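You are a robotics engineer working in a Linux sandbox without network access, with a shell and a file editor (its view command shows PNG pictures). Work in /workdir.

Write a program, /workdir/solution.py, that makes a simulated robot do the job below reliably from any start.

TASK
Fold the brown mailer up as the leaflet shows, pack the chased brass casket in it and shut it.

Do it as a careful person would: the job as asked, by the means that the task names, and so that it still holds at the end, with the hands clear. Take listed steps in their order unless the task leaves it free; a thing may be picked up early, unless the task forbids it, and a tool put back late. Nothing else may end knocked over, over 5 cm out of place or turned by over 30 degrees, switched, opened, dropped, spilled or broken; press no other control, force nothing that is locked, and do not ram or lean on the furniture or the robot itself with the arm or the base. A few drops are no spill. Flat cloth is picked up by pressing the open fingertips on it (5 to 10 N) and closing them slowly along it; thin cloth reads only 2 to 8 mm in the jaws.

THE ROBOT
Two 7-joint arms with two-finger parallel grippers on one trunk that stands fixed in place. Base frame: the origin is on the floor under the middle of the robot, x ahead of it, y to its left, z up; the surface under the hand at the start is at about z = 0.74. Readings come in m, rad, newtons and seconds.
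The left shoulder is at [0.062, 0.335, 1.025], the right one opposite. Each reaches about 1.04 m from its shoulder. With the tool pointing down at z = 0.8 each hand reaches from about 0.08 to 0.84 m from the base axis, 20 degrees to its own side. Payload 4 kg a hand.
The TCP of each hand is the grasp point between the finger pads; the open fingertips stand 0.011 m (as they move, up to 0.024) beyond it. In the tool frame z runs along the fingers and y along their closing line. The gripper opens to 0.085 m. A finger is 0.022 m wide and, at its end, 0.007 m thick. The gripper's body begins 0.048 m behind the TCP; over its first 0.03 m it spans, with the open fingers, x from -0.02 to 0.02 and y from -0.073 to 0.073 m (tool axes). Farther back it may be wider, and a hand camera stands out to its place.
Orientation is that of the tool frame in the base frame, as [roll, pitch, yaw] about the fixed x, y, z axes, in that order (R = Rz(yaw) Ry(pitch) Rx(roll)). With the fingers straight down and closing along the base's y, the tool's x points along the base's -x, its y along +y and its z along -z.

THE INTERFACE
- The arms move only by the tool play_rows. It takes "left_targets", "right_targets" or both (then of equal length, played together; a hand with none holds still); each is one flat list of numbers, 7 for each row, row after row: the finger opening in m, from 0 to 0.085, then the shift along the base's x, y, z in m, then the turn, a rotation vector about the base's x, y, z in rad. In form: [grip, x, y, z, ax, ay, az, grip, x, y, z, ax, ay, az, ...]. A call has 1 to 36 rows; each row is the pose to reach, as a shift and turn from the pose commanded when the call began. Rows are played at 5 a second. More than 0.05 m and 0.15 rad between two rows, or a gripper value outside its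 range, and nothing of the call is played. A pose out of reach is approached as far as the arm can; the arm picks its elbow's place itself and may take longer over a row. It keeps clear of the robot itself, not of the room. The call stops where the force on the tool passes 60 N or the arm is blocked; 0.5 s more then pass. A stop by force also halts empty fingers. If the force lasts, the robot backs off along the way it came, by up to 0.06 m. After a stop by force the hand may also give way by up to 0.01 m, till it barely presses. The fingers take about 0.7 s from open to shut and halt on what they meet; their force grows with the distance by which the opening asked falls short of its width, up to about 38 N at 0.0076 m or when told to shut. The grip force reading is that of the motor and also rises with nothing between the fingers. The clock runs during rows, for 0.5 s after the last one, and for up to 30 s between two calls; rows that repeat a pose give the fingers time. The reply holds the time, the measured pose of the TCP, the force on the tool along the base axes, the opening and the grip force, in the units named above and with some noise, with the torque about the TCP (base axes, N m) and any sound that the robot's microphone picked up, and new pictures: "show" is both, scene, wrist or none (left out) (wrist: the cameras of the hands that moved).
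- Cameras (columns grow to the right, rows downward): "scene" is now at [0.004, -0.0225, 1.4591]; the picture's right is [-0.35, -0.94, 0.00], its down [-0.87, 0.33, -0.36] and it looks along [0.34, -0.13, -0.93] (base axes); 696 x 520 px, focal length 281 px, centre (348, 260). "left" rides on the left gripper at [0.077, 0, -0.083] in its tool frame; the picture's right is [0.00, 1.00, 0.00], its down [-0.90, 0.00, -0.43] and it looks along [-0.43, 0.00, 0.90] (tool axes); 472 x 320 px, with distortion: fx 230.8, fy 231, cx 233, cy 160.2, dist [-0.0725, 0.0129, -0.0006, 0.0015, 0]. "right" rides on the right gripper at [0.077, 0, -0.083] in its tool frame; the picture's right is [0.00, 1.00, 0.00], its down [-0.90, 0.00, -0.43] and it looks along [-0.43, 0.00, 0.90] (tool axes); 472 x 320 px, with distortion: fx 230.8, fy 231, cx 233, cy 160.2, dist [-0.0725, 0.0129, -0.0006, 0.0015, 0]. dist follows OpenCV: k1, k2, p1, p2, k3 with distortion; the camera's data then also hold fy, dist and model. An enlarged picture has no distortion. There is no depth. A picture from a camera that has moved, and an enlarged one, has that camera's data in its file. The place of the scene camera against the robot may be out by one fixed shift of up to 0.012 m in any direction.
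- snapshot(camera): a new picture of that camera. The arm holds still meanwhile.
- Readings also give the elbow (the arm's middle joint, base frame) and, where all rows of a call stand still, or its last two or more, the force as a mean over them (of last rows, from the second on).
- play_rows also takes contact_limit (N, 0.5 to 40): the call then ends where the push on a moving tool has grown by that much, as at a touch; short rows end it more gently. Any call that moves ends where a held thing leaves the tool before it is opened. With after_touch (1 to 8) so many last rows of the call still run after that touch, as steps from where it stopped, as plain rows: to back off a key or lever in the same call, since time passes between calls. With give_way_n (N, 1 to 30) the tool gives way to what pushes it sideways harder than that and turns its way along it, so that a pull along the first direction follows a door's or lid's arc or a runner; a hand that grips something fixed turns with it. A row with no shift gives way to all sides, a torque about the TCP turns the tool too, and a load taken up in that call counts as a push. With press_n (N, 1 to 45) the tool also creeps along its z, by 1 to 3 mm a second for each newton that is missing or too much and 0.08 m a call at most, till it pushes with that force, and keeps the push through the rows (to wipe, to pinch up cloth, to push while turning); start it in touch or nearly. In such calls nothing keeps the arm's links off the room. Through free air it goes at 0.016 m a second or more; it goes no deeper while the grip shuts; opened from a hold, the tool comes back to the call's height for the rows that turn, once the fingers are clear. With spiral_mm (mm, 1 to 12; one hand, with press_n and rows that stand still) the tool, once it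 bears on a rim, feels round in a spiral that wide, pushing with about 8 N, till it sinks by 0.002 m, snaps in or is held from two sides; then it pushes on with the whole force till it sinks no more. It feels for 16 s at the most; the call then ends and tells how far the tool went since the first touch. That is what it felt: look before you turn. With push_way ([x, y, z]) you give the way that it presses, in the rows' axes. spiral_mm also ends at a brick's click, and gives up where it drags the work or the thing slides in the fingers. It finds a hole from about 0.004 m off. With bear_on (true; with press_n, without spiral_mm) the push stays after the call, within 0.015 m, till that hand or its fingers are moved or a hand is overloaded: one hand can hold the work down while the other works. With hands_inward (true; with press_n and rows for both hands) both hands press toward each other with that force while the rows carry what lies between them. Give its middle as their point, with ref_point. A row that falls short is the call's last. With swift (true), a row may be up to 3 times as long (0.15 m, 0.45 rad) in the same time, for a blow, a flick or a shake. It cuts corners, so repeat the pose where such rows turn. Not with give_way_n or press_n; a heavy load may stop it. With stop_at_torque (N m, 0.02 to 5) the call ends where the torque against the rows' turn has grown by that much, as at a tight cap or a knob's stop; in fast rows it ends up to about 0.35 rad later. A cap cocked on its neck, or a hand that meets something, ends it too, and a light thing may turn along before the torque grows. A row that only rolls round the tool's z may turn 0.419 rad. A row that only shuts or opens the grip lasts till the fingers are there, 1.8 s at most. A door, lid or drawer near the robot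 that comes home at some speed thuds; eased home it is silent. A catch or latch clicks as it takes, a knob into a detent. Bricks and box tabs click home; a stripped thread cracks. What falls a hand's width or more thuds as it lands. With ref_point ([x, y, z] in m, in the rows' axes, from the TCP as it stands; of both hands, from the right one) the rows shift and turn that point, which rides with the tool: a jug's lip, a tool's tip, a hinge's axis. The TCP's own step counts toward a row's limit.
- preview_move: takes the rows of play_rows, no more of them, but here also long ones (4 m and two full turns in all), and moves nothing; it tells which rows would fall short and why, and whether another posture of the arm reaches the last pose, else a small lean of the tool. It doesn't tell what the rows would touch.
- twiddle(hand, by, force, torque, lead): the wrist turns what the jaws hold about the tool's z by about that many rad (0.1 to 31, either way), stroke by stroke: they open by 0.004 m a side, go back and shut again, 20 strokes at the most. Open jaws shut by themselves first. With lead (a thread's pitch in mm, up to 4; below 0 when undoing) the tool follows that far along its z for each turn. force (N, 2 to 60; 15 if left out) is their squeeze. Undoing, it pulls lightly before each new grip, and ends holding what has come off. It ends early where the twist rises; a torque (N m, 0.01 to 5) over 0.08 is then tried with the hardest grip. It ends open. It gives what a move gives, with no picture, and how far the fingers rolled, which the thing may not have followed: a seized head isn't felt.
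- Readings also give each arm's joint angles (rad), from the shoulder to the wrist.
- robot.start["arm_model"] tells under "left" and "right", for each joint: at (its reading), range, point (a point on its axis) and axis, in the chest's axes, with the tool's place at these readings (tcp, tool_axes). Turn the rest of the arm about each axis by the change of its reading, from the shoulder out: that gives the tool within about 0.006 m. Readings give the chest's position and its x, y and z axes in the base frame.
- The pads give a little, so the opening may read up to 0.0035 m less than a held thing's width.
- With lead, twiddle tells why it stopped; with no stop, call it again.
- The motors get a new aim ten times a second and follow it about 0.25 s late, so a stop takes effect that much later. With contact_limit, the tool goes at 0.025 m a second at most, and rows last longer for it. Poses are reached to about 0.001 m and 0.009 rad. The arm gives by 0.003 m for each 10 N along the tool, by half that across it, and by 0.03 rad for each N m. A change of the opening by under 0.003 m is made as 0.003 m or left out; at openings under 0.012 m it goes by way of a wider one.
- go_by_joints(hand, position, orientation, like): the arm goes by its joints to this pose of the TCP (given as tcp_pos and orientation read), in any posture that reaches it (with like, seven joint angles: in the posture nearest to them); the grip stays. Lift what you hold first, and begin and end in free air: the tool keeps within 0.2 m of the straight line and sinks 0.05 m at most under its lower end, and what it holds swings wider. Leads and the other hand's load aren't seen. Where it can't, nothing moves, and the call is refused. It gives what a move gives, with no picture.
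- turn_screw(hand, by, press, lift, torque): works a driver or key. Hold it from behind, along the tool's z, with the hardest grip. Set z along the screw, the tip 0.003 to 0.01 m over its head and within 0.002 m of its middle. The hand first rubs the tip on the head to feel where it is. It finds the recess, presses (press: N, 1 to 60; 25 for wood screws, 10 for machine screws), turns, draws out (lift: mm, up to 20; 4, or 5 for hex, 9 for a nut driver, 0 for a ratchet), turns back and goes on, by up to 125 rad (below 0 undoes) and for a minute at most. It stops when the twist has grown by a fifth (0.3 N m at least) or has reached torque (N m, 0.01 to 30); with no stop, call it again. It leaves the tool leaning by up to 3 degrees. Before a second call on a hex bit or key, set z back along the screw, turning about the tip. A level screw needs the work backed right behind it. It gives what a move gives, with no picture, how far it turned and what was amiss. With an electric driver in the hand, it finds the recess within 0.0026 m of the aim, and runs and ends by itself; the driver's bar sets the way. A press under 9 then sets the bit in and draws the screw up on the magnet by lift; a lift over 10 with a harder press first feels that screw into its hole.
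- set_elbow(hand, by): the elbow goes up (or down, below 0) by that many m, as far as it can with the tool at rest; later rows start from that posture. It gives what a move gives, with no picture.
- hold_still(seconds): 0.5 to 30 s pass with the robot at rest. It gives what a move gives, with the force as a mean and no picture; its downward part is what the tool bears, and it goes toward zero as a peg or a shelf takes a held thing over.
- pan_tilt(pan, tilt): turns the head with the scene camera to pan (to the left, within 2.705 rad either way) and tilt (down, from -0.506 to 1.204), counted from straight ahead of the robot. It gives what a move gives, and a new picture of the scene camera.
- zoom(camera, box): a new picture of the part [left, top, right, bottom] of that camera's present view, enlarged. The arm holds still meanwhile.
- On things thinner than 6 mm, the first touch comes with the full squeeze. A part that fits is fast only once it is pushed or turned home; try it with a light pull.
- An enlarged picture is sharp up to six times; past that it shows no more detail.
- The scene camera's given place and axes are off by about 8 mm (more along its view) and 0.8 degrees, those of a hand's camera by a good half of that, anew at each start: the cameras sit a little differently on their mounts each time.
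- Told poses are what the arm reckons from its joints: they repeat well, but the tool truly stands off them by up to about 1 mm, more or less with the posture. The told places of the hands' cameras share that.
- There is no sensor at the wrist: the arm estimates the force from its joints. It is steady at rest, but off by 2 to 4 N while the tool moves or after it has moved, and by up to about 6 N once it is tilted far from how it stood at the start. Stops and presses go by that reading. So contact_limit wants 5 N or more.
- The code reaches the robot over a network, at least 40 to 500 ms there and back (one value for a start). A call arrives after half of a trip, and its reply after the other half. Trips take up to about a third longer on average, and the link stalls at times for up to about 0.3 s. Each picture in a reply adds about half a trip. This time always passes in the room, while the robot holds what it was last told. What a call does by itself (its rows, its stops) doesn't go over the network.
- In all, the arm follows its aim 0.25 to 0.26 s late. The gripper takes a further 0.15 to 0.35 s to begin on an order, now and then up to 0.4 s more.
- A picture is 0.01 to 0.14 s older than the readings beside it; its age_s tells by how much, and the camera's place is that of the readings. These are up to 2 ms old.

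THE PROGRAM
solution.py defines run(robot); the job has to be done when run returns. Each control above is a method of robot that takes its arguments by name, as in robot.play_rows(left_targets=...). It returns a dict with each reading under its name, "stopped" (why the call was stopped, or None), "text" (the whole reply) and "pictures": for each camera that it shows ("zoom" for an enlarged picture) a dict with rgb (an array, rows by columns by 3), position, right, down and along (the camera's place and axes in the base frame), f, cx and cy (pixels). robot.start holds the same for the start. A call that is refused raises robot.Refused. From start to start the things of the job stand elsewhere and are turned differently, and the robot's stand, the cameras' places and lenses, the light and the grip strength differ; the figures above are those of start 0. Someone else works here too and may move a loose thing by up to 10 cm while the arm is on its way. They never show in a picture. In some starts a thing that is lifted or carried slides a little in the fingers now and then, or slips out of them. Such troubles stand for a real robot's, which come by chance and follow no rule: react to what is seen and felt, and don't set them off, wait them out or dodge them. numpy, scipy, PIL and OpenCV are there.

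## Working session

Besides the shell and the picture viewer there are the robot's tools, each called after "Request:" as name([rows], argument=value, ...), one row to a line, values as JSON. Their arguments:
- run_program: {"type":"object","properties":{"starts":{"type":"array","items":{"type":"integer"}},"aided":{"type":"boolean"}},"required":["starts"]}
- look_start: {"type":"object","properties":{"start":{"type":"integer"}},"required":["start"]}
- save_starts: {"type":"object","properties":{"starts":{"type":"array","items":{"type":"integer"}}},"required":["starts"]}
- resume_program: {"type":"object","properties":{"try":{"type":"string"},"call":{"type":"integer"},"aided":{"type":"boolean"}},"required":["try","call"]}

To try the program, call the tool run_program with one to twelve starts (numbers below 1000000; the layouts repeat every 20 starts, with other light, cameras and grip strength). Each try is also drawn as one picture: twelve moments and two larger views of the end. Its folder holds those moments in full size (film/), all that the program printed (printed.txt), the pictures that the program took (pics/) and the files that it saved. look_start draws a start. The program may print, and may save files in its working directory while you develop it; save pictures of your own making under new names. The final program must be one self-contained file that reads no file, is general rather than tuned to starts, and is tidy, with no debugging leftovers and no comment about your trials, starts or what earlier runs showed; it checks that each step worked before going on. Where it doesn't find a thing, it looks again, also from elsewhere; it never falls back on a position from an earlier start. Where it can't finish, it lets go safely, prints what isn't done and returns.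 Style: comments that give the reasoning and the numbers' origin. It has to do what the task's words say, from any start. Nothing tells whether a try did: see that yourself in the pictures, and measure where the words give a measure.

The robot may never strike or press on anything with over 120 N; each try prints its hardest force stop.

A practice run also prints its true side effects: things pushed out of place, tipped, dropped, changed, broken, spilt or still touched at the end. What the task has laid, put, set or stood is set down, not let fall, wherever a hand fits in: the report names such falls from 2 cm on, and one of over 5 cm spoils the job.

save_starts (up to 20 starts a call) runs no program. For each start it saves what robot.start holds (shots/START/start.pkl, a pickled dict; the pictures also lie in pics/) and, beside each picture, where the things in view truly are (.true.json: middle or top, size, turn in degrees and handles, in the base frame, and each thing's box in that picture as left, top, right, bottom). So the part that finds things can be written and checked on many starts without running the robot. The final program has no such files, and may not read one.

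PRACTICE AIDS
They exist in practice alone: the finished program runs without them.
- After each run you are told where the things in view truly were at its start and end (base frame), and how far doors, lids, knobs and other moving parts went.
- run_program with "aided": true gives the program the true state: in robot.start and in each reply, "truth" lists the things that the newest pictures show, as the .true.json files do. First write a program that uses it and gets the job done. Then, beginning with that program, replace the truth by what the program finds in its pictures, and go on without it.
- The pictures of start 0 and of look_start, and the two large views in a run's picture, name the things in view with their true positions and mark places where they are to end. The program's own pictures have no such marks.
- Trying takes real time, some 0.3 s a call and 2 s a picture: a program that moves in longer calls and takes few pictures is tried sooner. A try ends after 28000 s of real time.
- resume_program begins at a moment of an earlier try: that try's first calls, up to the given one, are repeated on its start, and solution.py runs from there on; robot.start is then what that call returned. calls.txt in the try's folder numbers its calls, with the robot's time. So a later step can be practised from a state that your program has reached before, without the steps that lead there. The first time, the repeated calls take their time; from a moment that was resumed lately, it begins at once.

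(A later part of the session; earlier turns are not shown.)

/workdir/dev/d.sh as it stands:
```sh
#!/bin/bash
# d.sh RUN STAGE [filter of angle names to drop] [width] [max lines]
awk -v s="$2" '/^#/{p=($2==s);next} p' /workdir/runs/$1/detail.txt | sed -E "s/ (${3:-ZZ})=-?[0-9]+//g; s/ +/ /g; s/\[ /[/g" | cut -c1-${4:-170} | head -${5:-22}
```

Request:
run_program(starts=[1,14,12,17,8,10], aided=true)

```text
start 1: the program ran to its end; ended at 737 s after 329 calls; force stops 0; side effects: none; picture: runs/052_start1/film.png
truly, at the start (base frame, m): brown mailer middle [0.393, -0.074, 0.741], turned -107.0 degrees; chased brass casket middle [0.472, 0.204, 0.756], turned 112.0 degrees; brown mailer inside top [0.397, -0.075, 0.743], turned -107.0 degrees; brown mailer right lid wing middle [0.519, -0.221, 0.741], turned to 0.0 degrees (shut 90.0, open 0.0); brown mailer right back ear middle [0.437, -0.207, 0.741], turned to 0.0 degrees (shut 90.0, open 0.0); brown mailer lid middle [0.549, -0.123, 0.741], turned to -0.0 degrees (shut 90.0, open 0.0); brown mailer back wall middle [0.472, -0.099, 0.741], turned to -0.0 degrees (shut 90.0, open 0.0); brown mailer right outer wall middle [0.357, -0.19, 0.741], turned to -0.0 degrees (shut 90.0, open 0.0); brown mailer right wall top middle [0.347, -0.221, 0.741], turned to 0.0 degrees (shut 90.0, open 0.0); brown mailer tuck flap middle [0.623, -0.146, 0.741], turned to -0.0 degrees (shut 90.0, open 0.0); brown mailer right inner wall middle [0.338, -0.251, 0.741], turned to 0.0 degrees (shut 90.0, open 0.0); brown mailer left inner wall middle [0.448, 0.103, 0.741], turned to 0.0 degrees (shut 90.0, open 0.0); brown mailer left wall top middle [0.439, 0.073, 0.741], turned to 0.0 degrees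 (shut 90.0, open 0.0); brown mailer right front ear middle [0.282, -0.158, 0.741], turned to -0.0 degrees (shut 90.0, open 0.0); brown mailer left lid wing middle [0.58, -0.025, 0.741], turned to 0.0 degrees (shut 90.0, open 0.0); brown mailer left back ear middle [0.504, 0.01, 0.741], turned to 0.0 degrees (shut 90.0, open 0.0)
truly, at the end (base frame, m): brown mailer middle [0.469, -0.147, 0.741], turned -90.0 degrees; chased brass casket middle [0.461, -0.148, 0.759], turned 90.0 degrees; brown mailer inside top [0.473, -0.147, 0.743], turned -90.0 degrees; brown mailer left wall top middle [0.47, -0.057, 0.798], turned to 93.2 degrees (shut 90.0, open 0.0); brown mailer right wall top middle [0.469, -0.238, 0.798], turned to 92.9 degrees (shut 90.0, open 0.0); brown mailer left outer wall middle [0.47, -0.054, 0.77], turned to 89.5 degrees (shut 90.0, open 0.0); brown mailer right outer wall middle [0.469, -0.241, 0.77], turned to 89.5 degrees (shut 90.0, open 0.0); brown mailer left front ear middle [0.439, -0.057, 0.769], turned to 89.5 degrees (shut 90.0, open 0.0); brown mailer left inner wall middle [0.47, -0.061, 0.77], turned to 86.0 degrees (shut 90.0, open 0.0); brown mailer right inner wall middle [0.469, -0.234, 0.77], turned to 86.4 degrees (shut 90.0, open 0.0); brown mailer left lid wing middle [0.47, -0.069, 0.776], turned to 99.8 degrees (shut 90.0, open 0.0); brown mailer right lid wing middle [0.47, -0.225, 0.776], turned to 101.4 degrees (shut 90.0, open 0.0); brown mailer left back ear middle [0.499, -0.057, 0.768], turned to 89.5 degrees (shut 90.0, open 0.0); brown mailer lid middle [0.47, -0.147, 0.796], turned to 91.5 degrees (shut 90.0, open 0.0); brown mailer front wall middle [0.415, -0.147, 0.77], turned to 89.4 degrees (shut 90.0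, open 0.0); brown mailer tuck flap middle [0.418, -0.147, 0.769], turned to 88.0 degrees (shut 90.0, open 0.0)
truly, parts that move: brown mailer right lid wing turns from 90 (shut) to 0 (open) degrees: 0 at the start, -0.9 to 172 on the way, 101.4 at the end; brown mailer right back ear turns from 90 (shut) to 0 (open) degrees: 0 at the start, -16.7 to 140.7 on the way, 89.5 at the end; brown mailer lid turns from 90 (shut) to 0 (open) degrees: -0 at the start, -58.5 to 91.5 on the way, 91.5 at the end; brown mailer back wall turns from 90 (shut) to 0 (open) degrees: -0 at the start, -1 to 142.3 on the way, 91 at the end; brown mailer right outer wall turns from 90 (shut) to 0 (open) degrees: -0 at the start, -0 to 90.4 on the way, 89.5 at the end; brown mailer right wall top turns from 90 (shut) to 0 (open) degrees: 0 at the start, 0 to 96.9 on the way, 92.9 at the end; brown mailer tuck flap turns from 90 (shut) to 0 (open) degrees: -0 at the start, -0.1 to 103.8 on the way, 88 at the end; brown mailer right inner wall turns from 90 (shut) to 0 (open) degrees: 0 at the start, -1.6 to 107.6 on the way, 86.4 at the end

start 14: the program ran to its end; ended at 739 s after 335 calls; force stops 0; side effects: none; picture: runs/052_start14/film.png
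truly, at the start (base frame, m): brown mailer middle [0.382, -0.059, 0.741], turned -61.0 degrees; chased brass casket middle [0.394, 0.219, 0.756], turned -38.0 degrees; brown mailer inside top [0.385, -0.057, 0.743], turned -61.0 degrees; brown mailer left lid wing middle [0.474, 0.111, 0.741], turned to 0.0 degrees (shut 90.0, open 0.0); brown mailer right inner wall middle [0.472, -0.22, 0.741], turned to 0.0 degrees (shut 90.0, open 0.0); brown mailer right wall top middle [0.457, -0.193, 0.741], turned to 0.0 degrees (shut 90.0, open 0.0); brown mailer tuck flap middle [0.591, 0.059, 0.741], turned to -0.0 degrees (shut 90.0, open 0.0); brown mailer left back ear middle [0.397, 0.08, 0.741], turned to 0.0 degrees (shut 90.0, open 0.0); brown mailer right outer wall middle [0.441, -0.165, 0.741], turned to -0.0 degrees (shut 90.0, open 0.0); brown mailer lid middle [0.524, 0.021, 0.741], turned to -0.0 degrees (shut 90.0, open 0.0); brown mailer right back ear middle [0.508, -0.118, 0.741], turned to 0.0 degrees (shut 90.0, open 0.0); brown mailer right front ear middle [0.367, -0.198, 0.741], turned to -0.0 degrees (shut 90.0, open 0.0); brown mailer back wall middle [0.454, -0.018, 0.741], turned to -0.0 degrees (shut 90.0, open 0.0); brown mailer right lid wing middle [0.575, -0.068, 0.741], turned to 0.0 degrees (shut 90.0, open 0.0); brown mailer left wall top middle [0.306, 0.075, 0.741], turned to 0.0 degrees (shut 90.0, open 0.0); brown mailer left outer wall middle [0.322, 0.047, 0.741], turned to -0.0 degrees (shut 90.0, open 0.0)
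truly, at the end (base frame, m): brown mailer middle [0.472, -0.13, 0.741], turned -86.0 degrees; chased brass casket middle [0.467, -0.131, 0.759], turned -85.0 degrees; brown mailer inside top [0.476, -0.13, 0.743], turned -86.0 degrees; brown mailer left wall top middle [0.465, -0.04, 0.798], turned to 93.5 degrees (shut 90.0, open 0.0); brown mailer right wall top middle [0.479, -0.22, 0.798], turned to 92.7 degrees (shut 90.0, open 0.0); brown mailer left outer wall middle [0.465, -0.037, 0.77], turned to 89.5 degrees (shut 90.0, open 0.0); brown mailer right outer wall middle [0.479, -0.223, 0.77], turned to 89.5 degrees (shut 90.0, open 0.0); brown mailer left inner wall middle [0.465, -0.044, 0.77], turned to 85.8 degrees (shut 90.0, open 0.0); brown mailer left front ear middle [0.435, -0.042, 0.769], turned to 89.5 degrees (shut 90.0, open 0.0); brown mailer left lid wing middle [0.467, -0.051, 0.776], turned to 97.5 degrees (shut 90.0, open 0.0); brown mailer right inner wall middle [0.478, -0.216, 0.77], turned to 86.6 degrees (shut 90.0, open 0.0); brown mailer left back ear middle [0.495, -0.038, 0.768], turned to 89.5 degrees (shut 90.0, open 0.0); brown mailer right lid wing middle [0.478, -0.207, 0.776], turned to 101.6 degrees (shut 90.0, open 0.0); brown mailer right back ear middle [0.508, -0.218, 0.768], turned to 89.5 degrees (shut 90.0, open 0.0); brown mailer lid middle [0.472, -0.13, 0.796], turned to 91.5 degrees (shut 90.0, open 0.0); brown mailer front wall middle [0.418, -0.134, 0.77], turned to 89.4 degrees (shut 90.0, open 0.0)
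truly, parts that move: brown mailer left lid wing turns from 90 (shut) to 0 (open) degrees: 0 at the start, -1 to 172 on the way, 97.5 at the end; brown mailer right inner wall turns from 90 (shut) to 0 (open) degrees: 0 at the start, -1.5 to 109.8 on the way, 86.6 at the end; brown mailer right wall top turns from 90 (shut) to 0 (open) degrees: 0 at the start, 0 to 98.1 on the way, 92.7 at the end; brown mailer tuck flap turns from 90 (shut) to 0 (open) degrees: -0 at the start, -0 to 102.5 on the way, 88 at the end; brown mailer left back ear turns from 90 (shut) to 0 (open) degrees: 0 at the start, -15.2 to 142.2 on the way, 89.5 at the end; brown mailer right outer wall turns from 90 (shut) to 0 (open) degrees: -0 at the start, -0 to 90.4 on the way, 89.5 at the end; brown mailer lid turns from 90 (shut) to 0 (open) degrees: -0 at the start, -64.6 to 91.5 on the way, 91.5 at the end; brown mailer right back ear turns from 90 (shut) to 0 (open) degrees: 0 at the start, -15.2 to 143.7 on the way, 89.5 at the end

start 12: the program ran to its end; ended at 842 s after 347 calls; force stops 0; side effects: none; picture: runs/052_start12/film.png
truly, at the start (base frame, m): brown mailer middle [0.465, -0.12, 0.741], turned -109.0 degrees; chased brass casket middle [0.531, 0.255, 0.756], turned -119.0 degrees; brown mailer inside top [0.468, -0.121, 0.743], turned -109.0 degrees; brown mailer right back ear middle [0.505, -0.254, 0.741], turned to 0.0 degrees (shut 90.0, open 0.0); brown mailer right wall top middle [0.415, -0.266, 0.741], turned to 0.0 degrees (shut 90.0, open 0.0); brown mailer right outer wall middle [0.425, -0.235, 0.741], turned to -0.0 degrees (shut 90.0, open 0.0); brown mailer right inner wall middle [0.405, -0.295, 0.741], turned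 to 0.0 degrees (shut 90.0, open 0.0); brown mailer left inner wall middle [0.524, 0.055, 0.741], turned to 0.0 degrees (shut 90.0, open 0.0); brown mailer right lid wing middle [0.587, -0.27, 0.741], turned to 0.0 degrees (shut 90.0, open 0.0); brown mailer right front ear middle [0.351, -0.201, 0.741], turned to -0.0 degrees (shut 90.0, open 0.0); brown mailer left wall top middle [0.514, 0.026, 0.741], turned to 0.0 degrees (shut 90.0, open 0.0); brown mailer back wall middle [0.543, -0.147, 0.741], turned to -0.0 degrees (shut 90.0, open 0.0); brown mailer left front ear middle [0.425, 0.014, 0.741], turned to -0.0 degrees (shut 90.0, open 0.0); brown mailer left outer wall middle [0.504, -0.004, 0.741], turned to -0.0 degrees (shut 90.0, open 0.0); brown mailer lid middle [0.619, -0.173, 0.741], turned to -0.0 degrees (shut 90.0, open 0.0); brown mailer front wall middle [0.387, -0.093, 0.741], turned to 0.0 degrees (shut 90.0, open 0.0)
truly, at the end (base frame, m): brown mailer middle [0.462, -0.137, 0.741], turned -89.0 degrees; chased brass casket middle [0.455, -0.137, 0.759], turned -90.0 degrees; brown mailer inside top [0.466, -0.137, 0.743], turned -89.0 degrees; brown mailer left lid wing middle [0.467, -0.058, 0.83], turned to 100.8 degrees (shut 90.0, open 0.0); brown mailer right lid wing middle [0.469, -0.214, 0.83], turned to 101.6 degrees (shut 90.0, open 0.0); brown mailer left wall top middle [0.461, -0.046, 0.798], turned to 93.7 degrees (shut 90.0, open 0.0); brown mailer right wall top middle [0.463, -0.227, 0.798], turned to 92.7 degrees (shut 90.0, open 0.0); brown mailer left outer wall middle [0.461, -0.043, 0.77], turned to 89.5 degrees (shut 90.0, open 0.0); brown mailer right outer wall middle [0.463, -0.23, 0.77], turned to 89.5 degrees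 (shut 90.0, open 0.0); brown mailer left front ear middle [0.43, -0.047, 0.769], turned to 89.5 degrees (shut 90.0, open 0.0); brown mailer left inner wall middle [0.461, -0.05, 0.77], turned to 85.5 degrees (shut 90.0, open 0.0); brown mailer right inner wall middle [0.463, -0.223, 0.77], turned to 86.6 degrees (shut 90.0, open 0.0); brown mailer left back ear middle [0.491, -0.046, 0.768], turned to 89.5 degrees (shut 90.0, open 0.0); brown mailer tuck flap middle [0.431, -0.137, 0.88], turned to 64.1 degrees (shut 90.0, open 0.0); brown mailer lid middle [0.485, -0.136, 0.841], turned to 34.3 degrees (shut 90.0, open 0.0); brown mailer front wall middle [0.408, -0.137, 0.77], turned to 89.5 degrees (shut 90.0, open 0.0)
truly, parts that move: brown mailer right back ear turns from 90 (shut) to 0 (open) degrees: 0 at the start, -16.7 to 140.8 on the way, 89.5 at the end; brown mailer right wall top turns from 90 (shut) to 0 (open) degrees: 0 at the start, 0 to 97.5 on the way, 92.7 at the end; brown mailer right outer wall turns from 90 (shut) to 0 (open) degrees: -0 at the start, -0 to 90.5 on the way, 89.5 at the end; brown mailer right inner wall turns from 90 (shut) to 0 (open) degrees: 0 at the start, -1.5 to 109.6 on the way, 86.6 at the end; brown mailer left inner wall turns from 90 (shut) to 0 (open) degrees: 0 at the start, -1.5 to 106.8 on the way, 85.5 at the end; brown mailer right lid wing turns from 90 (shut) to 0 (open) degrees: 0 at the start, -0.7 to 172 on the way, 101.6 at the end; brown mailer right front ear turns from 90 (shut) to 0 (open) degrees: -0 at the start, -27.9 to 148.8 on the way, 89.5 at the end; brown mailer left wall top turns from 90 (shut) to 0 (open) degrees: 0 at the start, 0 to 99.5 on the way, 93.7 at the end

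start 17: the program ran to its end; ended at 913 s after 347 calls; force stops 0; side effects: none; picture: runs/052_start17/film.png
truly, at the start (base frame, m): brown mailer middle [0.373, -0.172, 0.741], turned -70.0 degrees; chased brass casket middle [0.392, 0.19, 0.756], turned -85.0 degrees; brown mailer inside top [0.377, -0.171, 0.743], turned -70.0 degrees; brown mailer right inner wall middle [0.437, -0.346, 0.741], turned to 0.0 degrees (shut 90.0, open 0.0); brown mailer right back ear middle [0.488, -0.251, 0.741], turned to 0.0 degrees (shut 90.0, open 0.0); brown mailer right wall top middle [0.426, -0.316, 0.741], turned to 0.0 degrees (shut 90.0, open 0.0); brown mailer right outer wall middle [0.415, -0.287, 0.741], turned to -0.0 degrees (shut 90.0, open 0.0); brown mailer right lid wing middle [0.563, -0.212, 0.741], turned to 0.0 degrees (shut 90.0, open 0.0); brown mailer right front ear middle [0.336, -0.307, 0.741], turned to -0.0 degrees (shut 90.0, open 0.0); brown mailer back wall middle [0.45, -0.143, 0.741], turned to -0.0 degrees (shut 90.0, open 0.0); brown mailer left lid wing middle [0.491, -0.019, 0.741], turned to 0.0 degrees (shut 90.0, open 0.0); brown mailer lid middle [0.526, -0.115, 0.741], turned to -0.0 degrees (shut 90.0, open 0.0); brown mailer left back ear middle [0.41, -0.038, 0.741], turned to 0.0 degrees (shut 90.0, open 0.0); brown mailer left inner wall middle [0.309, 0.001, 0.741], turned to 0.0 degrees (shut 90.0, open 0.0); brown mailer left wall top middle [0.319, -0.028, 0.741], turned to 0.0 degrees (shut 90.0, open 0.0); brown mailer tuck flap middle [0.599, -0.089, 0.741], turned to -0.0 degrees (shut 90.0, open 0.0)
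truly, at the end (base frame, m): brown mailer middle [0.501, -0.184, 0.741], turned -122.0 degrees; chased brass casket middle [0.492, -0.18, 0.759], turned -118.0 degrees; brown mailer inside top [0.504, -0.186, 0.743], turned -122.0 degrees; brown mailer right lid wing middle [0.476, -0.26, 0.845], turned to 101.5 degrees (shut 90.0, open 0.0); brown mailer right wall top middle [0.453, -0.26, 0.798], turned to 92.6 degrees (shut 90.0, open 0.0); brown mailer left lid wing middle [0.561, -0.124, 0.844], turned to 87.2 degrees (shut 90.0, open 0.0); brown mailer right back ear middle [0.478, -0.276, 0.768], turned to 89.5 degrees (shut 90.0, open 0.0); brown mailer left wall top middle [0.549, -0.108, 0.798], turned to 94.1 degrees (shut 90.0, open 0.0); brown mailer left front ear middle [0.523, -0.091, 0.769], turned to 89.5 degrees (shut 90.0, open 0.0); brown mailer right outer wall middle [0.451, -0.263, 0.77], turned to 89.5 degrees (shut 90.0, open 0.0); brown mailer right inner wall middle [0.455, -0.257, 0.77], turned to 86.6 degrees (shut 90.0, open 0.0); brown mailer left outer wall middle [0.551, -0.105, 0.77], turned to 89.5 degrees (shut 90.0, open 0.0); brown mailer lid middle [0.534, -0.205, 0.849], turned to 14.0 degrees (shut 90.0, open 0.0); brown mailer left inner wall middle [0.547, -0.111, 0.77], turned to 85.1 degrees (shut 90.0, open 0.0); brown mailer tuck flap middle [0.503, -0.185, 0.908], turned to 55.6 degrees (shut 90.0, open 0.0); brown mailer right front ear middle [0.427, -0.244, 0.769], turned to 89.5 degrees (shut 90.0, open 0.0)
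truly, parts that move: brown mailer right inner wall turns from 90 (shut) to 0 (open) degrees: 0 at the start, -1.4 to 109.1 on the way, 86.6 at the end; brown mailer right back ear turns from 90 (shut) to 0 (open) degrees: 0 at the start, -12.4 to 141.8 on the way, 89.5 at the end; brown mailer right wall top turns from 90 (shut) to 0 (open) degrees: 0 at the start, 0 to 98.5 on the way, 92.6 at the end; brown mailer right outer wall turns from 90 (shut) to 0 (open) degrees: -0 at the start, -0 to 90.4 on the way, 89.5 at the end; brown mailer right lid wing turns from 90 (shut) to 0 (open) degrees: 0 at the start, -1.3 to 172 on the way, 101.5 at the end; brown mailer right front ear turns from 90 (shut) to 0 (open) degrees: -0 at the start, -26.1 to 145.2 on the way, 89.5 at the end; brown mailer back wall turns from 90 (shut) to 0 (open) degrees: -0 at the start, -1 to 140.7 on the way, 91.1 at the end; brown mailer left lid wing turns from 90 (shut) to 0 (open) degrees: 0 at the start, -1.2 to 172 on the way, 87.2 at the end

start 8: the program ran to its end; ended at 759 s after 328 calls; force stops 0; side effects: none; picture: runs/052_start8/film.png
truly, at the start (base frame, m): brown mailer middle [0.346, -0.039, 0.741], turned -82.0 degrees; chased brass casket middle [0.355, 0.221, 0.756], turned -42.0 degrees; brown mailer inside top [0.35, -0.038, 0.743], turned -82.0 degrees; brown mailer right lid wing middle [0.523, -0.118, 0.741], turned to 0.0 degrees (shut 90.0, open 0.0); brown mailer right back ear middle [0.442, -0.14, 0.741], turned to 0.0 degrees (shut 90.0, open 0.0); brown mailer left lid wing middle [0.494, 0.086, 0.741], turned to 0.0 degrees (shut 90.0, open 0.0); brown mailer right wall top middle [0.368, -0.191, 0.741], turned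 to 0.0 degrees (shut 90.0, open 0.0); brown mailer right inner wall middle [0.372, -0.222, 0.741], turned to 0.0 degrees (shut 90.0, open 0.0); brown mailer right outer wall middle [0.363, -0.16, 0.741], turned to -0.0 degrees (shut 90.0, open 0.0); brown mailer left back ear middle [0.411, 0.085, 0.741], turned to 0.0 degrees (shut 90.0, open 0.0); brown mailer lid middle [0.508, -0.016, 0.741], turned to -0.0 degrees (shut 90.0, open 0.0); brown mailer back wall middle [0.428, -0.027, 0.741], turned to -0.0 degrees (shut 90.0, open 0.0); brown mailer left inner wall middle [0.32, 0.145, 0.741], turned to 0.0 degrees (shut 90.0, open 0.0); brown mailer tuck flap middle [0.584, -0.005, 0.741], turned to -0.0 degrees (shut 90.0, open 0.0); brown mailer left wall top middle [0.325, 0.114, 0.741], turned to 0.0 degrees (shut 90.0, open 0.0); brown mailer left outer wall middle [0.329, 0.082, 0.741], turned to -0.0 degrees (shut 90.0, open 0.0)
truly, at the end (base frame, m): brown mailer middle [0.467, -0.142, 0.741], turned -87.0 degrees; chased brass casket middle [0.46, -0.143, 0.759], turned -87.0 degrees; brown mailer left wall top middle [0.462, -0.052, 0.798], turned to 93.3 degrees (shut 90.0, open 0.0); brown mailer right wall top middle [0.471, -0.232, 0.798], turned to 92.9 degrees (shut 90.0, open 0.0); brown mailer left outer wall middle [0.462, -0.049, 0.77], turned to 89.5 degrees (shut 90.0, open 0.0); brown mailer right outer wall middle [0.471, -0.235, 0.77], turned to 89.5 degrees (shut 90.0, open 0.0); brown mailer left front ear middle [0.432, -0.054, 0.769], turned to 89.5 degrees (shut 90.0, open 0.0); brown mailer left inner wall middle [0.462, -0.056, 0.77], turned to 85.9 degrees (shut 90.0, open 0.0); brown mailer left lid wing middle [0.464,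 -0.064, 0.776], turned to 100.1 degrees (shut 90.0, open 0.0); brown mailer right inner wall middle [0.471, -0.228, 0.77], turned to 86.4 degrees (shut 90.0, open 0.0); brown mailer left back ear middle [0.492, -0.051, 0.768], turned to 89.5 degrees (shut 90.0, open 0.0); brown mailer right lid wing middle [0.471, -0.22, 0.776], turned to 101.7 degrees (shut 90.0, open 0.0); brown mailer right back ear middle [0.501, -0.231, 0.768], turned to 89.5 degrees (shut 90.0, open 0.0); brown mailer lid middle [0.467, -0.142, 0.796], turned to 91.5 degrees (shut 90.0, open 0.0); brown mailer front wall middle [0.412, -0.145, 0.77], turned to 89.4 degrees (shut 90.0, open 0.0); brown mailer tuck flap middle [0.415, -0.145, 0.769], turned to 88.0 degrees (shut 90.0, open 0.0)
truly, parts that move: brown mailer right lid wing turns from 90 (shut) to 0 (open) degrees: 0 at the start, -1.5 to 172 on the way, 101.7 at the end; brown mailer right back ear turns from 90 (shut) to 0 (open) degrees: 0 at the start, -16.6 to 141.5 on the way, 89.5 at the end; brown mailer left lid wing turns from 90 (shut) to 0 (open) degrees: 0 at the start, -1.5 to 172 on the way, 100.1 at the end; brown mailer right wall top turns from 90 (shut) to 0 (open) degrees: 0 at the start, 0 to 98.7 on the way, 92.9 at the end; brown mailer right inner wall turns from 90 (shut) to 0 (open) degrees: 0 at the start, -0.8 to 109.1 on the way, 86.4 at the end; brown mailer right outer wall turns from 90 (shut) to 0 (open) degrees: -0 at the start, -0 to 90.4 on the way, 89.5 at the end; brown mailer left back ear turns from 90 (shut) to 0 (open) degrees: 0 at the start, -16.6 to 144.5 on the way, 89.5 at the end; brown mailer lid turns from 90 (shut) to 0 (open) degrees: -0 at the start, -60.4 to 91.5 on the way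, 91.5 at the end

start 10: the program ran to its end; ended at 974 s after 391 calls; force stops 0; side effects: none; picture: runs/052_start10/film.png
truly, at the start (base frame, m): brown mailer middle [0.433, -0.209, 0.741], turned -65.0 degrees; chased brass casket middle [0.51, 0.154, 0.756], turned -97.0 degrees; brown mailer inside top [0.436, -0.207, 0.743], turned -65.0 degrees; brown mailer right inner wall middle [0.511, -0.376, 0.741], turned to 0.0 degrees (shut 90.0, open 0.0); brown mailer left lid wing middle [0.537, -0.046, 0.741], turned to 0.0 degrees (shut 90.0, open 0.0); brown mailer left back ear middle [0.458, -0.071, 0.741], turned to 0.0 degrees (shut 90.0, open 0.0); brown mailer right wall top middle [0.498, -0.348, 0.741], turned to 0.0 degrees (shut 90.0, open 0.0); brown mailer left inner wall middle [0.354, -0.041, 0.741], turned to 0.0 degrees (shut 90.0, open 0.0); brown mailer right front ear middle [0.407, -0.346, 0.741], turned to -0.0 degrees (shut 90.0, open 0.0); brown mailer right outer wall middle [0.484, -0.319, 0.741], turned to -0.0 degrees (shut 90.0, open 0.0); brown mailer left wall top middle [0.367, -0.069, 0.741], turned to 0.0 degrees (shut 90.0, open 0.0); brown mailer left outer wall middle [0.381, -0.098, 0.741], turned to -0.0 degrees (shut 90.0, open 0.0); brown mailer right back ear middle [0.554, -0.277, 0.741], turned to 0.0 degrees (shut 90.0, open 0.0); brown mailer front wall middle [0.358, -0.244, 0.741], turned to 0.0 degrees (shut 90.0, open 0.0); brown mailer lid middle [0.58, -0.139, 0.741], turned to -0.0 degrees (shut 90.0, open 0.0); brown mailer back wall middle [0.507, -0.174, 0.741], turned to -0.0 degrees (shut 90.0, open 0.0)
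truly, at the end (base frame, m): brown mailer middle [0.47, -0.13, 0.741], turned -83.0 degrees; chased brass casket middle [0.461, -0.13, 0.759], turned -84.0 degrees; brown mailer inside top [0.474, -0.13, 0.743], turned -83.0 degrees; brown mailer left lid wing middle [0.466, -0.051, 0.83], turned to 98.0 degrees (shut 90.0, open 0.0); brown mailer right lid wing middle [0.485, -0.207, 0.83], turned to 101.7 degrees (shut 90.0, open 0.0); brown mailer left wall top middle [0.459, -0.041, 0.798], turned to 93.5 degrees (shut 90.0, open 0.0); brown mailer right wall top middle [0.48, -0.22, 0.798], turned to 92.8 degrees (shut 90.0, open 0.0); brown mailer left outer wall middle [0.458, -0.038, 0.77], turned to 89.5 degrees (shut 90.0, open 0.0); brown mailer right front ear middle [0.45, -0.224, 0.769], turned to 89.5 degrees (shut 90.0, open 0.0); brown mailer right outer wall middle [0.481, -0.223, 0.77], turned to 89.5 degrees (shut 90.0, open 0.0); brown mailer left inner wall middle [0.459, -0.045, 0.77], turned to 85.8 degrees (shut 90.0, open 0.0); brown mailer left back ear middle [0.489, -0.037, 0.768], turned to 89.5 degrees (shut 90.0, open 0.0); brown mailer left front ear middle [0.428, -0.045, 0.769], turned to 89.5 degrees (shut 90.0, open 0.0); brown mailer right inner wall middle [0.48, -0.216, 0.77], turned to 86.5 degrees (shut 90.0, open 0.0); brown mailer right back ear middle [0.51, -0.216, 0.768], turned to 89.5 degrees (shut 90.0, open 0.0); brown mailer tuck flap middle [0.438, -0.134, 0.879], turned to 63.7 degrees (shut 90.0, open 0.0)
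truly, parts that move: brown mailer right inner wall turns from 90 (shut) to 0 (open) degrees: 0 at the start, -1.5 to 103.6 on the way, 86.5 at the end; brown mailer left lid wing turns from 90 (shut) to 0 (open) degrees: 0 at the start, -1.4 to 172 on the way, 98 at the end; brown mailer left back ear turns from 90 (shut) to 0 (open) degrees: 0 at the start, -20.3 to 139 on the way, 89.5 at the end; brown mailer right wall top turns from 90 (shut) to 0 (open) degrees: 0 at the start, 0 to 98.4 on the way, 92.8 at the end; brown mailer left inner wall turns from 90 (shut) to 0 (open) degrees: 0 at the start, -0.3 to 106.9 on the way, 85.8 at the end; brown mailer right front ear turns from 90 (shut) to 0 (open) degrees: -0 at the start, -24.6 to 148.5 on the way, 89.5 at the end; brown mailer right outer wall turns from 90 (shut) to 0 (open) degrees: -0 at the start, -0 to 90.4 on the way, 89.5 at the end; brown mailer left wall top turns from 90 (shut) to 0 (open) degrees: 0 at the start, 0 to 99.5 on the way, 93.5 at the end
```

```bash
cd /workdir; for s in 1 14 12 17 8 10; do echo "== $s"; grep -E "SETB|FAILED|DONE|lock_side|raise_side" runs/052_start$s/log.txt | cut -c1-150; done
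```

```text
== 1
13 c155 t322 raise_side+1 [ 460.7 -141.5  -93.1] e [ 0.6 -2.1 -0.5] ROW=47-1 RWT=10+2 RIW=1+0 
14 c164 t337 lock_side+1 [ 461.7 -145.1  -91.3] e [ 0.7 -2.  -0.5] BW=90+0 LBE=88-1 
15 c179 t377 lock_side+1 [ 463.2 -146.3  -89.8] e [ 0.1 -2.3 -0.3] ROW=90-1 RWT=80+1 RIW=99-1 
16 c187 t388 lock_side+1 [ 462.8 -147.   -89.9] e [-0.3 -2.7 -0.4] ROW=90-1 RWT=93-7 RIW=87+7 k2
17 c204 t427 raise_side-1 [ 463.1 -146.6  -90. ] e [ 0.1 -1.8 -0.6] RIW=87+9 LOW=46-1 LWT=13+3 LIW=4-1 k2
18 c221 t470 lock_side-1 [ 463.  -147.2  -89.9] e [-0.8 -2.2 -0.1] RIW=86+10 LOW=90-2 LWT=80+3 LIW=99+6 k4
19 c229 t482 lock_side-1 [ 463.1 -147.2  -89.9] e [-0.7 -2.  -0.2] RIW=86+10 LOW=90-2 LWT=93+0 LIW=86+2 k4
DONE 737.1
== 14
15 c176 t353 raise_side+1 [ 463.5 -129.4  -89.3] e [ 0.6 -1.   0.1] ROW=48-1 RWT=10+2 RIW=1+0 
16 c185 t369 lock_side+1 [ 466.4 -130.   -87.1] e [ 1.1 -0.1 -0.3] BW=91+0 LBE=88-0 
17 c200 t410 lock_side+1 [ 467.1 -130.7  -86.5] e [ 1.2 -0.8  0.3] ROW=90-1 RWT=79-2 RIW=100+4 
18 c208 t422 lock_side+1 [ 467.4 -130.9  -86.4] e [ 1.5 -0.9  0.3] ROW=90-1 RWT=93-15 RIW=86+16 k2
19 c225 t463 raise_side-1 [ 468.2 -130.2  -85.9] e [ 1.8 -0.2  0.7] RWT=93-15 RIW=86+15 LOW=47-1 LWT=12+1 LIW=1+0 k2
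20 c239 t502 lock_side-1 [ 469.  -130.7  -86.2] e [ 2.  -0.9  0.1] RWT=93-15 RIW=86+15 LOW=90-2 LWT=80+3 LIW=99+3 k4
21 c247 t514 lock_side-1 [ 469.1 -130.7  -86.2] e [ 2.1 -0.9  0.1] RWT=93-15 RIW=86+15 LOW=90-1 LWT=93-7 LIW=86+13 k4
DONE 738.0
== 12
15 c173 t375 raise_side+1 [ 457.4 -134.7  -92.5] e [-0.4  0.3 -0.4] ROW=48+0 RWT=10+1 RIW=1-1 
16 c182 t391 lock_side+1 [ 458.7 -136.1  -90.3] e [-0.3 -0.1 -0.3] BW=92-1 LBE=88+1 
17 c197 t434 lock_side+1 [ 457.7 -136.5  -90.3] e [-1.3 -0.9 -0.3] ROW=90-1 RWT=80-2 RIW=99+3 
18 c205 t448 lock_side+1 [ 458.1 -136.5  -90.2] e [-0.9 -1.3 -0.2] ROW=90-0 RWT=93-16 RIW=87+16 k2
19 c222 t491 raise_side-1 [ 458.2 -136.4  -90.3] e [-1.  -1.2 -0.5] RWT=93-16 RIW=87+15 LOW=48-1 LWT=10+3 LIW=1-0 k2
20 c236 t532 lock_side-1 [ 459.1 -136.6  -90.6] e [-0.9 -1.6 -0.6] RWT=93-15 RIW=86+17 LOW=90+0 LWT=80-2 LIW=99+6 k4
21 c244 t548 lock_side-1 [ 459.2 -136.5  -90.6] e [-0.8 -1.5 -0.6] RWT=93-15 RIW=86+17 LOW=90+1 LWT=94-19 LIW=86+22 k4
FAILED shut 347                                                                                                                           ~~~~~~~~~~~~
== 17
14 c165 t412 raise_side+1 [ 462.  -131.2  -89.5] e [ 2.2 -0.2 -0.5] ROW=45-0 RWT=17-2 RIW=1+4 
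15 c174 t431 lock_side+1 [ 466.2 -131.8  -87.5] e [ 2.2  0.2 -0.6] BW=90-1 LBE=88-0 
16 c189 t478 lock_side+1 [ 463.6 -132.2  -87.3] e [ 0.5 -0.2 -0.3] ROW=90-1 RWT=80-4 RIW=99+7 k2
17 c197 t494 lock_side+1 [ 463.4 -132.2  -87.3] e [ 0.3 -0.2 -0.2] ROW=90-1 RWT=93-16 RIW=86+17 k2
18 c214 t540 raise_side-1 [ 464.7 -131.7  -87. ] e [1.1 0.3 0.1] RWT=93-17 RIW=86+16 LOW=47-0 LWT=13+1 LIW=1+0 k2
19 c229 t585 lock_side-1 [ 465.8 -132.2  -87.2] e [ 1.8 -0.4 -0.1] RWT=93-17 RIW=86+15 LOW=90+1 LWT=80-11 LIW=99+13 k4
20 c237 t601 lock_side-1 [ 465.9 -132.1  -87.1] e [ 1.9 -0.5 -0.1] RWT=93-16 RIW=86+14 LOW=90+1 LWT=93-13 LIW=86+15 k4
  SETBACK shut c324 a pose is out of reach [1392, 1324, 196, 183]
  SETBACK shut c337 a pose is out of reach [1392, 1324, 196, 183]
FAILED shut 347 ^^^^^^^^^^^^^^^^^^^^^^^^^^^^^^^^^^^^^^^^^^^^^^^^^^^^^
== 8
14 c167 t357 raise_side+1 [ 460.  -138.1  -90.3] e [ 0.9 -1.9 -0.1] ROW=46-1 RWT=11+3 RIW=2-0 
15 c176 t373 lock_side+1 [ 463.6 -141.1  -88.1] e [ 1.2 -2.1 -0.1] BW=91+1 LBE=88-2 
16 c193 t418 lock_side+1 [ 464.1 -142.3  -87.2] e [ 0.8 -1.7  0. ] ROW=90-1 RWT=80+4 RIW=99-3 
17 c201 t430 lock_side+1 [ 464.3 -142.3  -87.3] e [ 0.3 -1.7 -0.3] ROW=90-1 RWT=93-1 RIW=87+2 k2
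18 c218 t472 raise_side-1 [ 464.8 -142.   -87.1] e [ 0.8 -1.4 -0.1] LOW=44+0 LWT=18-1 LIW=1+2 k2
19 c232 t511 lock_side-1 [ 465.  -142.1  -86.7] e [ 0.6 -1.5  0.5] LOW=90+2 LWT=80-7 LIW=99+8 k4
20 c240 t524 lock_side-1 [ 465.1 -141.9  -86.9] e [ 0.5 -1.3  0.4] LOW=90-0 LWT=93-27 LIW=86+24 k4
DONE 758.5
== 10
15 c184 t416 raise_side+1 [ 458.6 -130.4  -89.8] e [-0.4  0.3  0.2] ROW=48-1 RWT=10+1 RIW=1+2 
16 c193 t432 lock_side+1 [ 462.6 -131.   -87.3] e [-0.4  0.4 -0. ] BW=92-1 LBE=88-3 
17 c211 t481 lock_side+1 [ 467.8 -134.3  -83.6] e [-0.2  0.2  0.2] ROW=90-1 RWT=81-4 RIW=98+6 k2
18 c219 t494 lock_side+1 [ 468.  -134.2  -83.6] e [0.  0.1 0.3] ROW=90-1 RWT=93-14 RIW=86+15 k2
19 c236 t537 raise_side-1 [ 468.4 -133.4  -83.5] e [-0.4  0.6  0.3] RWT=93-13 RIW=86+15 LOW=45-0 LWT=16-2 LIW=1+3 k2
20 c250 t578 lock_side-1 [ 468.8 -133.7  -83.5] e [-0.2  0.3  0.3] RWT=93-14 RIW=86+14 LOW=90-0 LWT=80-7 LIW=99+8 k4
21 c258 t591 lock_side-1 [ 469.5 -134.1  -83.5] e [ 0.1 -0.1  0.1] RWT=93-13 RIW=86+15 LOW=90-1 LWT=93-13 LIW=86+22 k4
  SETBACK tuck c293 a pose is out of reach [1392, 1215, 196, 183]
FAILED shut 391                                                                                                                           ~~~~~~~~~~~~
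```

```bash
cd /workdir; for s in 12 17 10 1; do echo "== $s"; grep -E " (wing|tuck|pack|shut|press)" runs/052_start$s/log.txt | sed -E 's/ [RL](WT|IW)=[0-9]+[+-][0-9]+//g' | cut -c1-150; done
```

```text
== 12
22 c258 t594 wing-1 [ 459.9 -136.4  -90.9] e [-0.9 -1.2 -0.7] L=-27+1 LLW=102+0 k4
23 c277 t649 wing+1 [ 461.9 -138.2  -90.2] e [ 0.1 -0.4  0. ] L=-34+1 RLW=102+0 k4
24 c289 t688 tuck [ 460.  -137.3  -90. ] e [-1. -1. -0.] TF=55-2 k4
25 c310 t724 pack [ 460.1 -137.4  -90.1] e [-0.9 -1.1 -0.1] k4
26 c323 t764 shut [ 458.8 -137.2  -89.7] e [ 0.8 -0.5  0.3] L=27-2 TF=62+2 k4
27 c335 t802 shut [ 460.5 -137.3  -89.2] e [-0.2 -0.6  0.5] L=33-1 TF=64+3 k4
28 c347 t841 shut [ 462.1 -137.2  -88.8] e [ 0.1 -0.5  0.6] L=34-1 TF=64+4 k4
FAILED shut 347                                                                                                                           ~~~~~~~~~~~~
== 17
21 c251 t650 wing-1 [ 466.3 -131.7  -87.3] e [ 1.5 -0.3  0. ] L=-28-3 LLW=102-0 k4
22 c270 t708 wing+1 [ 468.5 -133.7  -87.5] e [ 2.5  0.3 -0.6] L=-35+2 RLW=102-0 k4
23 c282 t748 tuck [ 465.6 -133.   -86.5] e [-0.4 -0.4 -0.2] TF=55-3 k4
24 c303 t786 pack [ 465.8 -133.   -86.5] e [-0.2 -0.3 -0.2] k4
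25 c321 t837 shut [ 500.9 -184.2 -122.6] e [ 1.6 -0.2 -0.5] L=-35-2 TF=54-2 LBE=90+10 LFE=90+9 k4
  SETBACK shut c324 a pose is out of reach [1392, 1324, 196, 183]
26 c334 t875 shut [ 500.8 -184.3 -122.6] e [ 1.5 -0.3 -0.5] L=-33-2 TF=55-3 LBE=90+10 LFE=90+10 k4
  SETBACK shut c337 a pose is out of reach [1392, 1324, 196, 183]
27 c347 t911 shut [ 502.  -184.1 -122.7] e [ 1.  -0.1 -0.4] L=14+4 TF=56-2 LBE=90+10 LFE=90+9 k4
FAILED shut 347 ^^^^^^^^^^^^^^^^^^^^^^^^^^^^^^^^^^^^^^^^^^^^^^^^^^^^^
== 10
22 c272 t636 wing-1 [ 469.8 -133.   -83.4] e [0.2 0.8 0.1] L=-30-1 LLW=102+1 k4
23 c291 t693 wing+1 [ 469.4 -134.6  -82.8] e [-0.4  0.2  0.5] L=-39-2 RLW=102+2 k4
  SETBACK tuck c293 a pose is out of reach [1392, 1215, 196, 183]
24 c303 t730 tuck [ 467.1 -128.6  -83.3] e [-0.6  0.4  0.3] TF=-0-2 k4
25 c318 t776 tuck [ 468.2 -129.1  -82.9] e [-0.8  0.3  0.3] TF=54-21 LFE=90+10 k4
26 c333 t820 tuck [ 468.5 -128.9  -83. ] e [-0.5  0.7  0.2] TF=58+2 LFE=90+10 k4
27 c354 t855 pack [ 468.5 -128.9  -83. ] e [-0.5  0.7  0.2] LFE=90+10 k4
28 c367 t895 shut [ 468.6 -129.9  -83. ] e [-0.8  0.1 -0.1] L=34+0 TF=62+2 k4
29 c379 t934 shut [ 468.5 -130.1  -83.1] e [-0.8 -0.1 -0.2] L=35+0 TF=63+3 k4
30 c391 t972 shut [ 468.7 -130.4  -83.1] e [-1.3 -0.   0.1] L=35+0 TF=64+3 k4
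FAILED shut 391                                                                                                                           ~~~~~~~~~~~~
== 1
20 c243 t525 wing-1 [ 464.1 -147.8  -90.2] e [-0.1 -2.4 -0.5] L=-26+2 LLW=102+0 k4
21 c262 t576 wing+1 [ 467.  -151.4  -90.1] e [ 1.  -2.4 -0.1] L=-33+1 RLW=102+1 k4
22 c274 t610 tuck [ 464.8 -150.3  -90.1] e [-0.5 -2.6 -0.4] TF=54+3 k4
23 c295 t640 pack [ 465.2 -150.3  -90. ] e [-0.2 -2.6 -0.3] k4
24 c308 t677 shut [ 467.9 -149.6  -89.9] e [-0.7 -2.  -0.2] L=39-3 TF=59+2 k4
25 c320 t713 shut [ 468.9 -149.2  -90.4] e [-0.4 -1.9 -0.1] L=69-0 TF=102+2 k4
26 c329 t737 press_lid [ 468.8 -149.7  -90.4] e [-0.6 -2.3 -0.1] L=92-1 k4
```

```bash
cd /workdir; for s in 12 17 10 1; do echo "== $s"; dev/d.sh 052_start$s shut 'RFE|LFE|LBE|RBE|ROW|LOW|RWT|LWT|RIW|LIW|FW' 200 9; done
```

```text
== 12
312 729 play r [-0.5 105.1 199.7] o0.0 F[1.4 -0.4 0.4] | BW=91 LLW=101 L=-29 RLW=102 TF=55 | [0.9 1.4 0.1] 0 
313 735 play r [-0.7 -53.2 117.1] o0.0 F[0.1 -1.8 2.8] | LLW=101 L=34 RLW=102 TF=90 | [0.9 0.9 0.1] 0 
314 741 play l [-0.6 84. 25.3] o50.4 F[0.6 0.1 -0.4] | BW=91 LLW=101 L=34 RLW=102 TF=90 | [0.9 0.9 0.6] 0 
315 743 play l [-0.6 66.5 25.8] o50.4 F[-0.3 4.3 -0.6] | BW=91 LLW=101 L=34 RLW=102 TF=91 | [-0.1 0.4 0.1] 0 
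316 745 play r [-0.7 -67.6 77.6] o0.0 F[-0.4 1.2 2.2] | BW=91 LLW=101 L=53 RLW=102 TF=95 | [-1. 0.7 -0.2] 0 
317 751 hold | BW=91 LLW=101 L=53 RLW=102 TF=95 | [-1. 0.7 -0.2] 0 
318 756 play r [-0.6 -57.5 65.4] o0.0 F[-1. -1.1 0.4] | BW=91 LLW=101 L=29 RLW=102 TF=63 | [-2.1 0.7 -0.5] 0 
319 761 play l [-200.6 39.6 119.4] o0.0 F[0.6 -0.2 1.4] r [-0.8 -86.2 125.5] o0.0 F[-0.4 -0.6 -0.6] | LLW=101 L=27 RLW=102 TF=62 | [-2.2 1. -0.1] 0 
320 764 play l [-211. -21.2 149.1] o0.0 F[-0.3 -0.8 1.7] r [209.4 -19.8 150.3] o0.0 F[0.1 0.2 1. ] | LLW=101 RLW=102 TF=62 | [-2.1 0.7 0.1] 0 
== 17
305 792 play r [0. 111.6 198.7] o0.0 F[-0.2 -0.3 0.1] | BW=90 LLW=100 L=-30 RLW=102 TF=55 | [0.3 0.5 0.2] 0 
306 798 play r [-0.4 -52.6 118.1] o0.0 F[-1.5 -0.2 0.4] | LLW=100 L=-30 RLW=102 TF=55 | [0.2 0.4 0.2] 0 
307 805 play l [6.9 85.5 37.3] o54.7 F[1. 1.6 14.8] | BW=87 LLW=163 L=-61 TF=54 | [7.3 -59.9 -30.9] 0 
308 807 play l [2.5 66.7 32.8] o54.4 F[-1.9 3.5 8.5] | BW=88 LLW=103 L=-42 TF=54 | [6.6 -59.7 -30.5] 0 
309 810 play r [-0.8 -67. 78.2] o0.0 F[1.9 -1.5 1.7] | BW=89 LLW=93 L=-37 | [8.2 -60.6 -30.9] 0 
310 816 hold | BW=89 LLW=93 L=-37 | [8.2 -60.6 -30.9] 0 
311 820 play r [0.2 -57.8 66.6] o0.0 F[0.2 -0.8 0.9] | BW=89 LLW=92 L=-36 | [8.4 -60.6 -31.3] 0 
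312 826 play l [-199.9 39.3 120.6] o0.0 F[-0.2 1.9 -0.8] r [-0.2 -85.8 126.5] o0.0 F[-2.2 -1.4 -0.9] | BW=89 L=-35 RLW=102 | [33.6 -51. -35.6] 0 
313 829 play l [-211.5 -7.4 150. ] o0.0 F[-0.6 1.7 -0.5] r [208.6 -33.2 151.8] o0.0 F[0.9 -0.7 0.1] | BW=89 L=-35 RLW=102 TF=54 | [33.6 -51. -35.6] 0 
== 10
356 860 play r [-0.5 113.4 194.1] o0.0 F[1. -1.6 0. ] | BW=91 LLW=98 L=-33 RLW=102 TF=58 | [0.7 -0.7 -0. ] 0 
357 865 play r [0.4 -52.1 117.1] o0.0 F[-0.1 -1.9 1.9] | LLW=98 L=42 RLW=102 TF=82 | [1.4 -0.7 -0.2] 0 
358 872 play l [0.4 84.8 26.9] o50.1 F[1.2 1.1 -0.4] | BW=91 LLW=98 L=42 RLW=102 TF=82 | [1.2 -0.7 -0.2] 0 
359 874 play l [0.2 67. 26.1] o50.1 F[-1. 3.2 0.3] | BW=91 LLW=98 L=41 RLW=102 TF=83 | [0.8 -0.7 -0. ] 0 
360 876 play r [-0.1 -67. 77.8] o0.0 F[0.6 -3.4 1.2] | BW=91 LLW=98 L=62 RLW=102 TF=88 | [0.1 -0.7 0.1] 0 
361 882 hold | BW=91 LLW=98 L=62 RLW=102 TF=87 | [0.1 -0.7 0.1] 0 
362 887 play r [-0.1 -58.9 65.4] o0.0 F[1.2 -4.1 2.9] | BW=91 LLW=98 L=66 RLW=102 TF=105 | [0.8 -1.1 0.5] 0 
363 892 play l [-200.1 40.7 120.2] o0.0 F[-0.5 0.5 0.8] r [-0.1 -85. 125.1] o0.0 F[0.4 -1. -1.6] | LLW=98 L=34 RLW=102 TF=62 | [0.8 -1. 0.2] 0 
364 895 play l [-210.7 6.1 150.3] o0.0 F[0.1 0.5 0.1] r [206.4 -45.1 150.6] o0.0 F[0.1 -1.7 -1. ] | LLW=98 RLW=102 TF=62 | [0.8 -1.1 0.1] 0 
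== 1
297 644 play r [-0.6 107.1 196.3] o0.0 F[0.2 -0.8 0.7] | BW=90 LLW=100 L=-29 RLW=102 TF=54 | [-0.1 2.9 0.2] 0 
298 649 play r [-0.6 -52.3 116.6] o0.0 F[0.2 -1.3 2.6] | BW=91 LLW=100 L=44 RLW=102 TF=80 | [0.7 2.6 0.3] 0 
299 655 play l [-0.1 84.8 26.5] o49.9 F[0.4 2.9 -0.1] | BW=91 LLW=100 L=45 RLW=102 TF=79 | [1.8 2.3 0. ] 0 
300 657 play l [-0.3 67.8 26.7] o50.5 F[1.4 2.9 -1.8] | BW=91 LLW=100 L=44 RLW=102 TF=79 | [1.8 2.3 0. ] 0 
301 659 play r [-0.8 -67.5 76. ] o0.0 F[0.6 -1.8 1. ] | BW=91 LLW=100 L=66 RLW=102 TF=82 | [0.7 2.8 0.3] 0 
302 665 hold | BW=91 LLW=100 L=65 RLW=102 TF=81 | [0.7 2.8 0.3] 0 
303 669 play r [-0.5 -58.6 64.8] o0.0 F[0.8 -3.8 2.6] | BW=90 LLW=100 L=71 RLW=102 TF=103 | [0.7 2.8 0.3] 0 
304 674 play l [-200.4 39.5 119.8] o0.0 F[0.6 1.7 -0.6] r [-0.3 -85.7 124.3] o0.0 F[0.5 -0.5 -1.4] | LLW=100 L=39 RLW=102 TF=59 | [2.9 2.6 0.1] 0 
305 677 play l [-210.2 -20.3 150.1] o0.0 F[1.8 -0.3 -0.3] r [209.5 -19.7 149.3] o0.0 F[0.3 -0.9 -0.1] | LLW=100 RLW=102 TF=59 | [3.5 2.6 0.3] 0 
```

```bash
cd /workdir
grep -A3 '^# tuck' runs/052_start10/detail.txt | sed -E 's/ (RFE|LFE|LBE|RBE|ROW|LOW|RWT|LWT|RIW|LIW|FW)=-?[0-9]+//g; s/ +/ /g' | cut -c1-420; dev/d.sh 052_start10 tuck 'RFE|LFE|LBE|RBE|ROW|LOW|RWT|LWT|RIW|LIW|FW' 330 6 | tail -n 3; sed -n '290,296p' runs/052_start10/calls.txt | cut -c1-300; dev/d.sh 052_start1 pack 'RFE|LFE|LBE|RBE|ROW|LOW|RWT|LWT|RIW|LIW|FW|BW|LLW|RLW|TF|L' 130 24
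```

```text
# tuck [0.55, 0.91, -0.34, 1.5, 0.22, 0.6, 2.11] [-0.84, 0.57, -1.01, 1.87, 0.41, 0.96, 2.38]
292 704 play r [ 34.8 132.2 216.1] o49.6 F[ 1. 0.2 -0.4] | BW=89 L=-39 | [ 0.6 -0.4 -0.6] 0 
293 706 play r [ 34.9 142.1 203.6] o49.6 F[-0.3 0.8 0.5] | BW=89 L=-39 | [ 0.6 -0.4 -0.6] 0 right hand out of reach, approached as far as the arm can: row 1 (row 1: joint 6 at its end (1 is at the shoulder); short by 0.007
294 707 play r [ 34.7 142.8 206.3] o49.6 F[-0.2 0. 1. ] | BW=89 L=-39 | [ 0.6 -0.4 -0.6] 0 right hand out of reach, approached as far as the arm can: row 1 (row 1: joint 6 at its end (1 is at the shoulder); short by 0.008
295 708 play r [34.5 142.8 206.4] o49.6 F[-0.2 0.1 1.2] | BW=89 L=-39 | [0.6 -0.4 -0.6] 0 
296 709 play l [-35.2 -4.4 14.4] o0.0 F[1.5 -0.4 0.6] | BW=89 LLW=98 L=-38 | [-1.8 5.7 -0.7] 0 
297 713 play l [-34.3 -4. 196.1] o0.0 F[0.3 1.3 0. ] | BW=89 LLW=98 L=-38 RLW=102 | [-1.8 5.7 -0.7] 0 
290 693.8 s zoom
291 694.2 s zoom
292 704.2 s play_rows
293 705.5 s play_rows
294 706.6 s play_rows
295 707.6 s play_rows
296 708.9 s play_rows
casket scene None ([0.472, 0.204, 0.756], 112.0)
casket right None ([0.472, 0.204, 0.756], 112.0)
casket left None ([0.472, 0.204, 0.756], 112.0)
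casket scene [473.5 204.5 116. ] ([0.472, 0.204, 0.756], 112.0)
279 616 play l [-353.8 8.4 208.3] o80.0 F[-0.2 1.7 0.5] | | [0.4 2.7 0.4] 0 
280 617 play l [-354.5 8.5 118. ] o80.0 F[0.9 2.6 2. ] | | [0.4 2.7 0.4] 0 
casket left [473. 202.5 112. ] ([0.472, 0.204, 0.756], 112.0)
282 619 play l [-352.1 7.8 57.3] o80.0 F[2.2 0.9 -1.3] | | [0.4 2.6 0.4] 0 
casket left [473.5 202. 112. ] ([0.472, 0.204, 0.756], 112.0)
284 620 play l [-352. 8.2 53. ] o79.5 F[0.3 1. -0.7] | | [0.4 2.6 0.4] 0 
285 622 play l [-351.3 8.5 21.2] o79.5 F[-0.6 0.5 -1.1] | | [0.5 2.6 0.4] 0 
286 624 play l [-351.3 8.5 14. ] o51.9 F[-0.2 0.3 0. ] | | [0.5 2.6 0.4] 0 
287 624 play l [-351.6 8.2 30.4] o51.9 F[-0.2 -0.3 -3.1] | | [0.4 2.6 0.4] 0 
288 630 play l [0.9 -5.8 34.1] o51.9 F[0.3 1.5 -0.8] | | [0.4 2.7 0.4] 0 
289 632 play l [1. -5.9 17.2] o51.9 F[-0.6 1. 0.4] | | [0.4 2.7 0.4] 0 stopped in row 8 (left hand): the force on the tool changed
290 635 play l [0.6 -5.9 95.4] o64.1 F[-0. 1.6 0.1] | | [0.2 2.6 0.6] 0 
291 638 play l [-170.2 -50.4 112.7] o64.4 F[0.4 0.1 0.5] | | [0.4 2.6 0.4] 0 
292 640 play l [-209.8 -21. 150.4] o0.0 F[1.3 1.3 0.2] | | [0.5 2.6 0.4] 0 
casket scene [458.2 -149.3 90. ] ([0.459, -0.148, 0.759], 90.0)
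```

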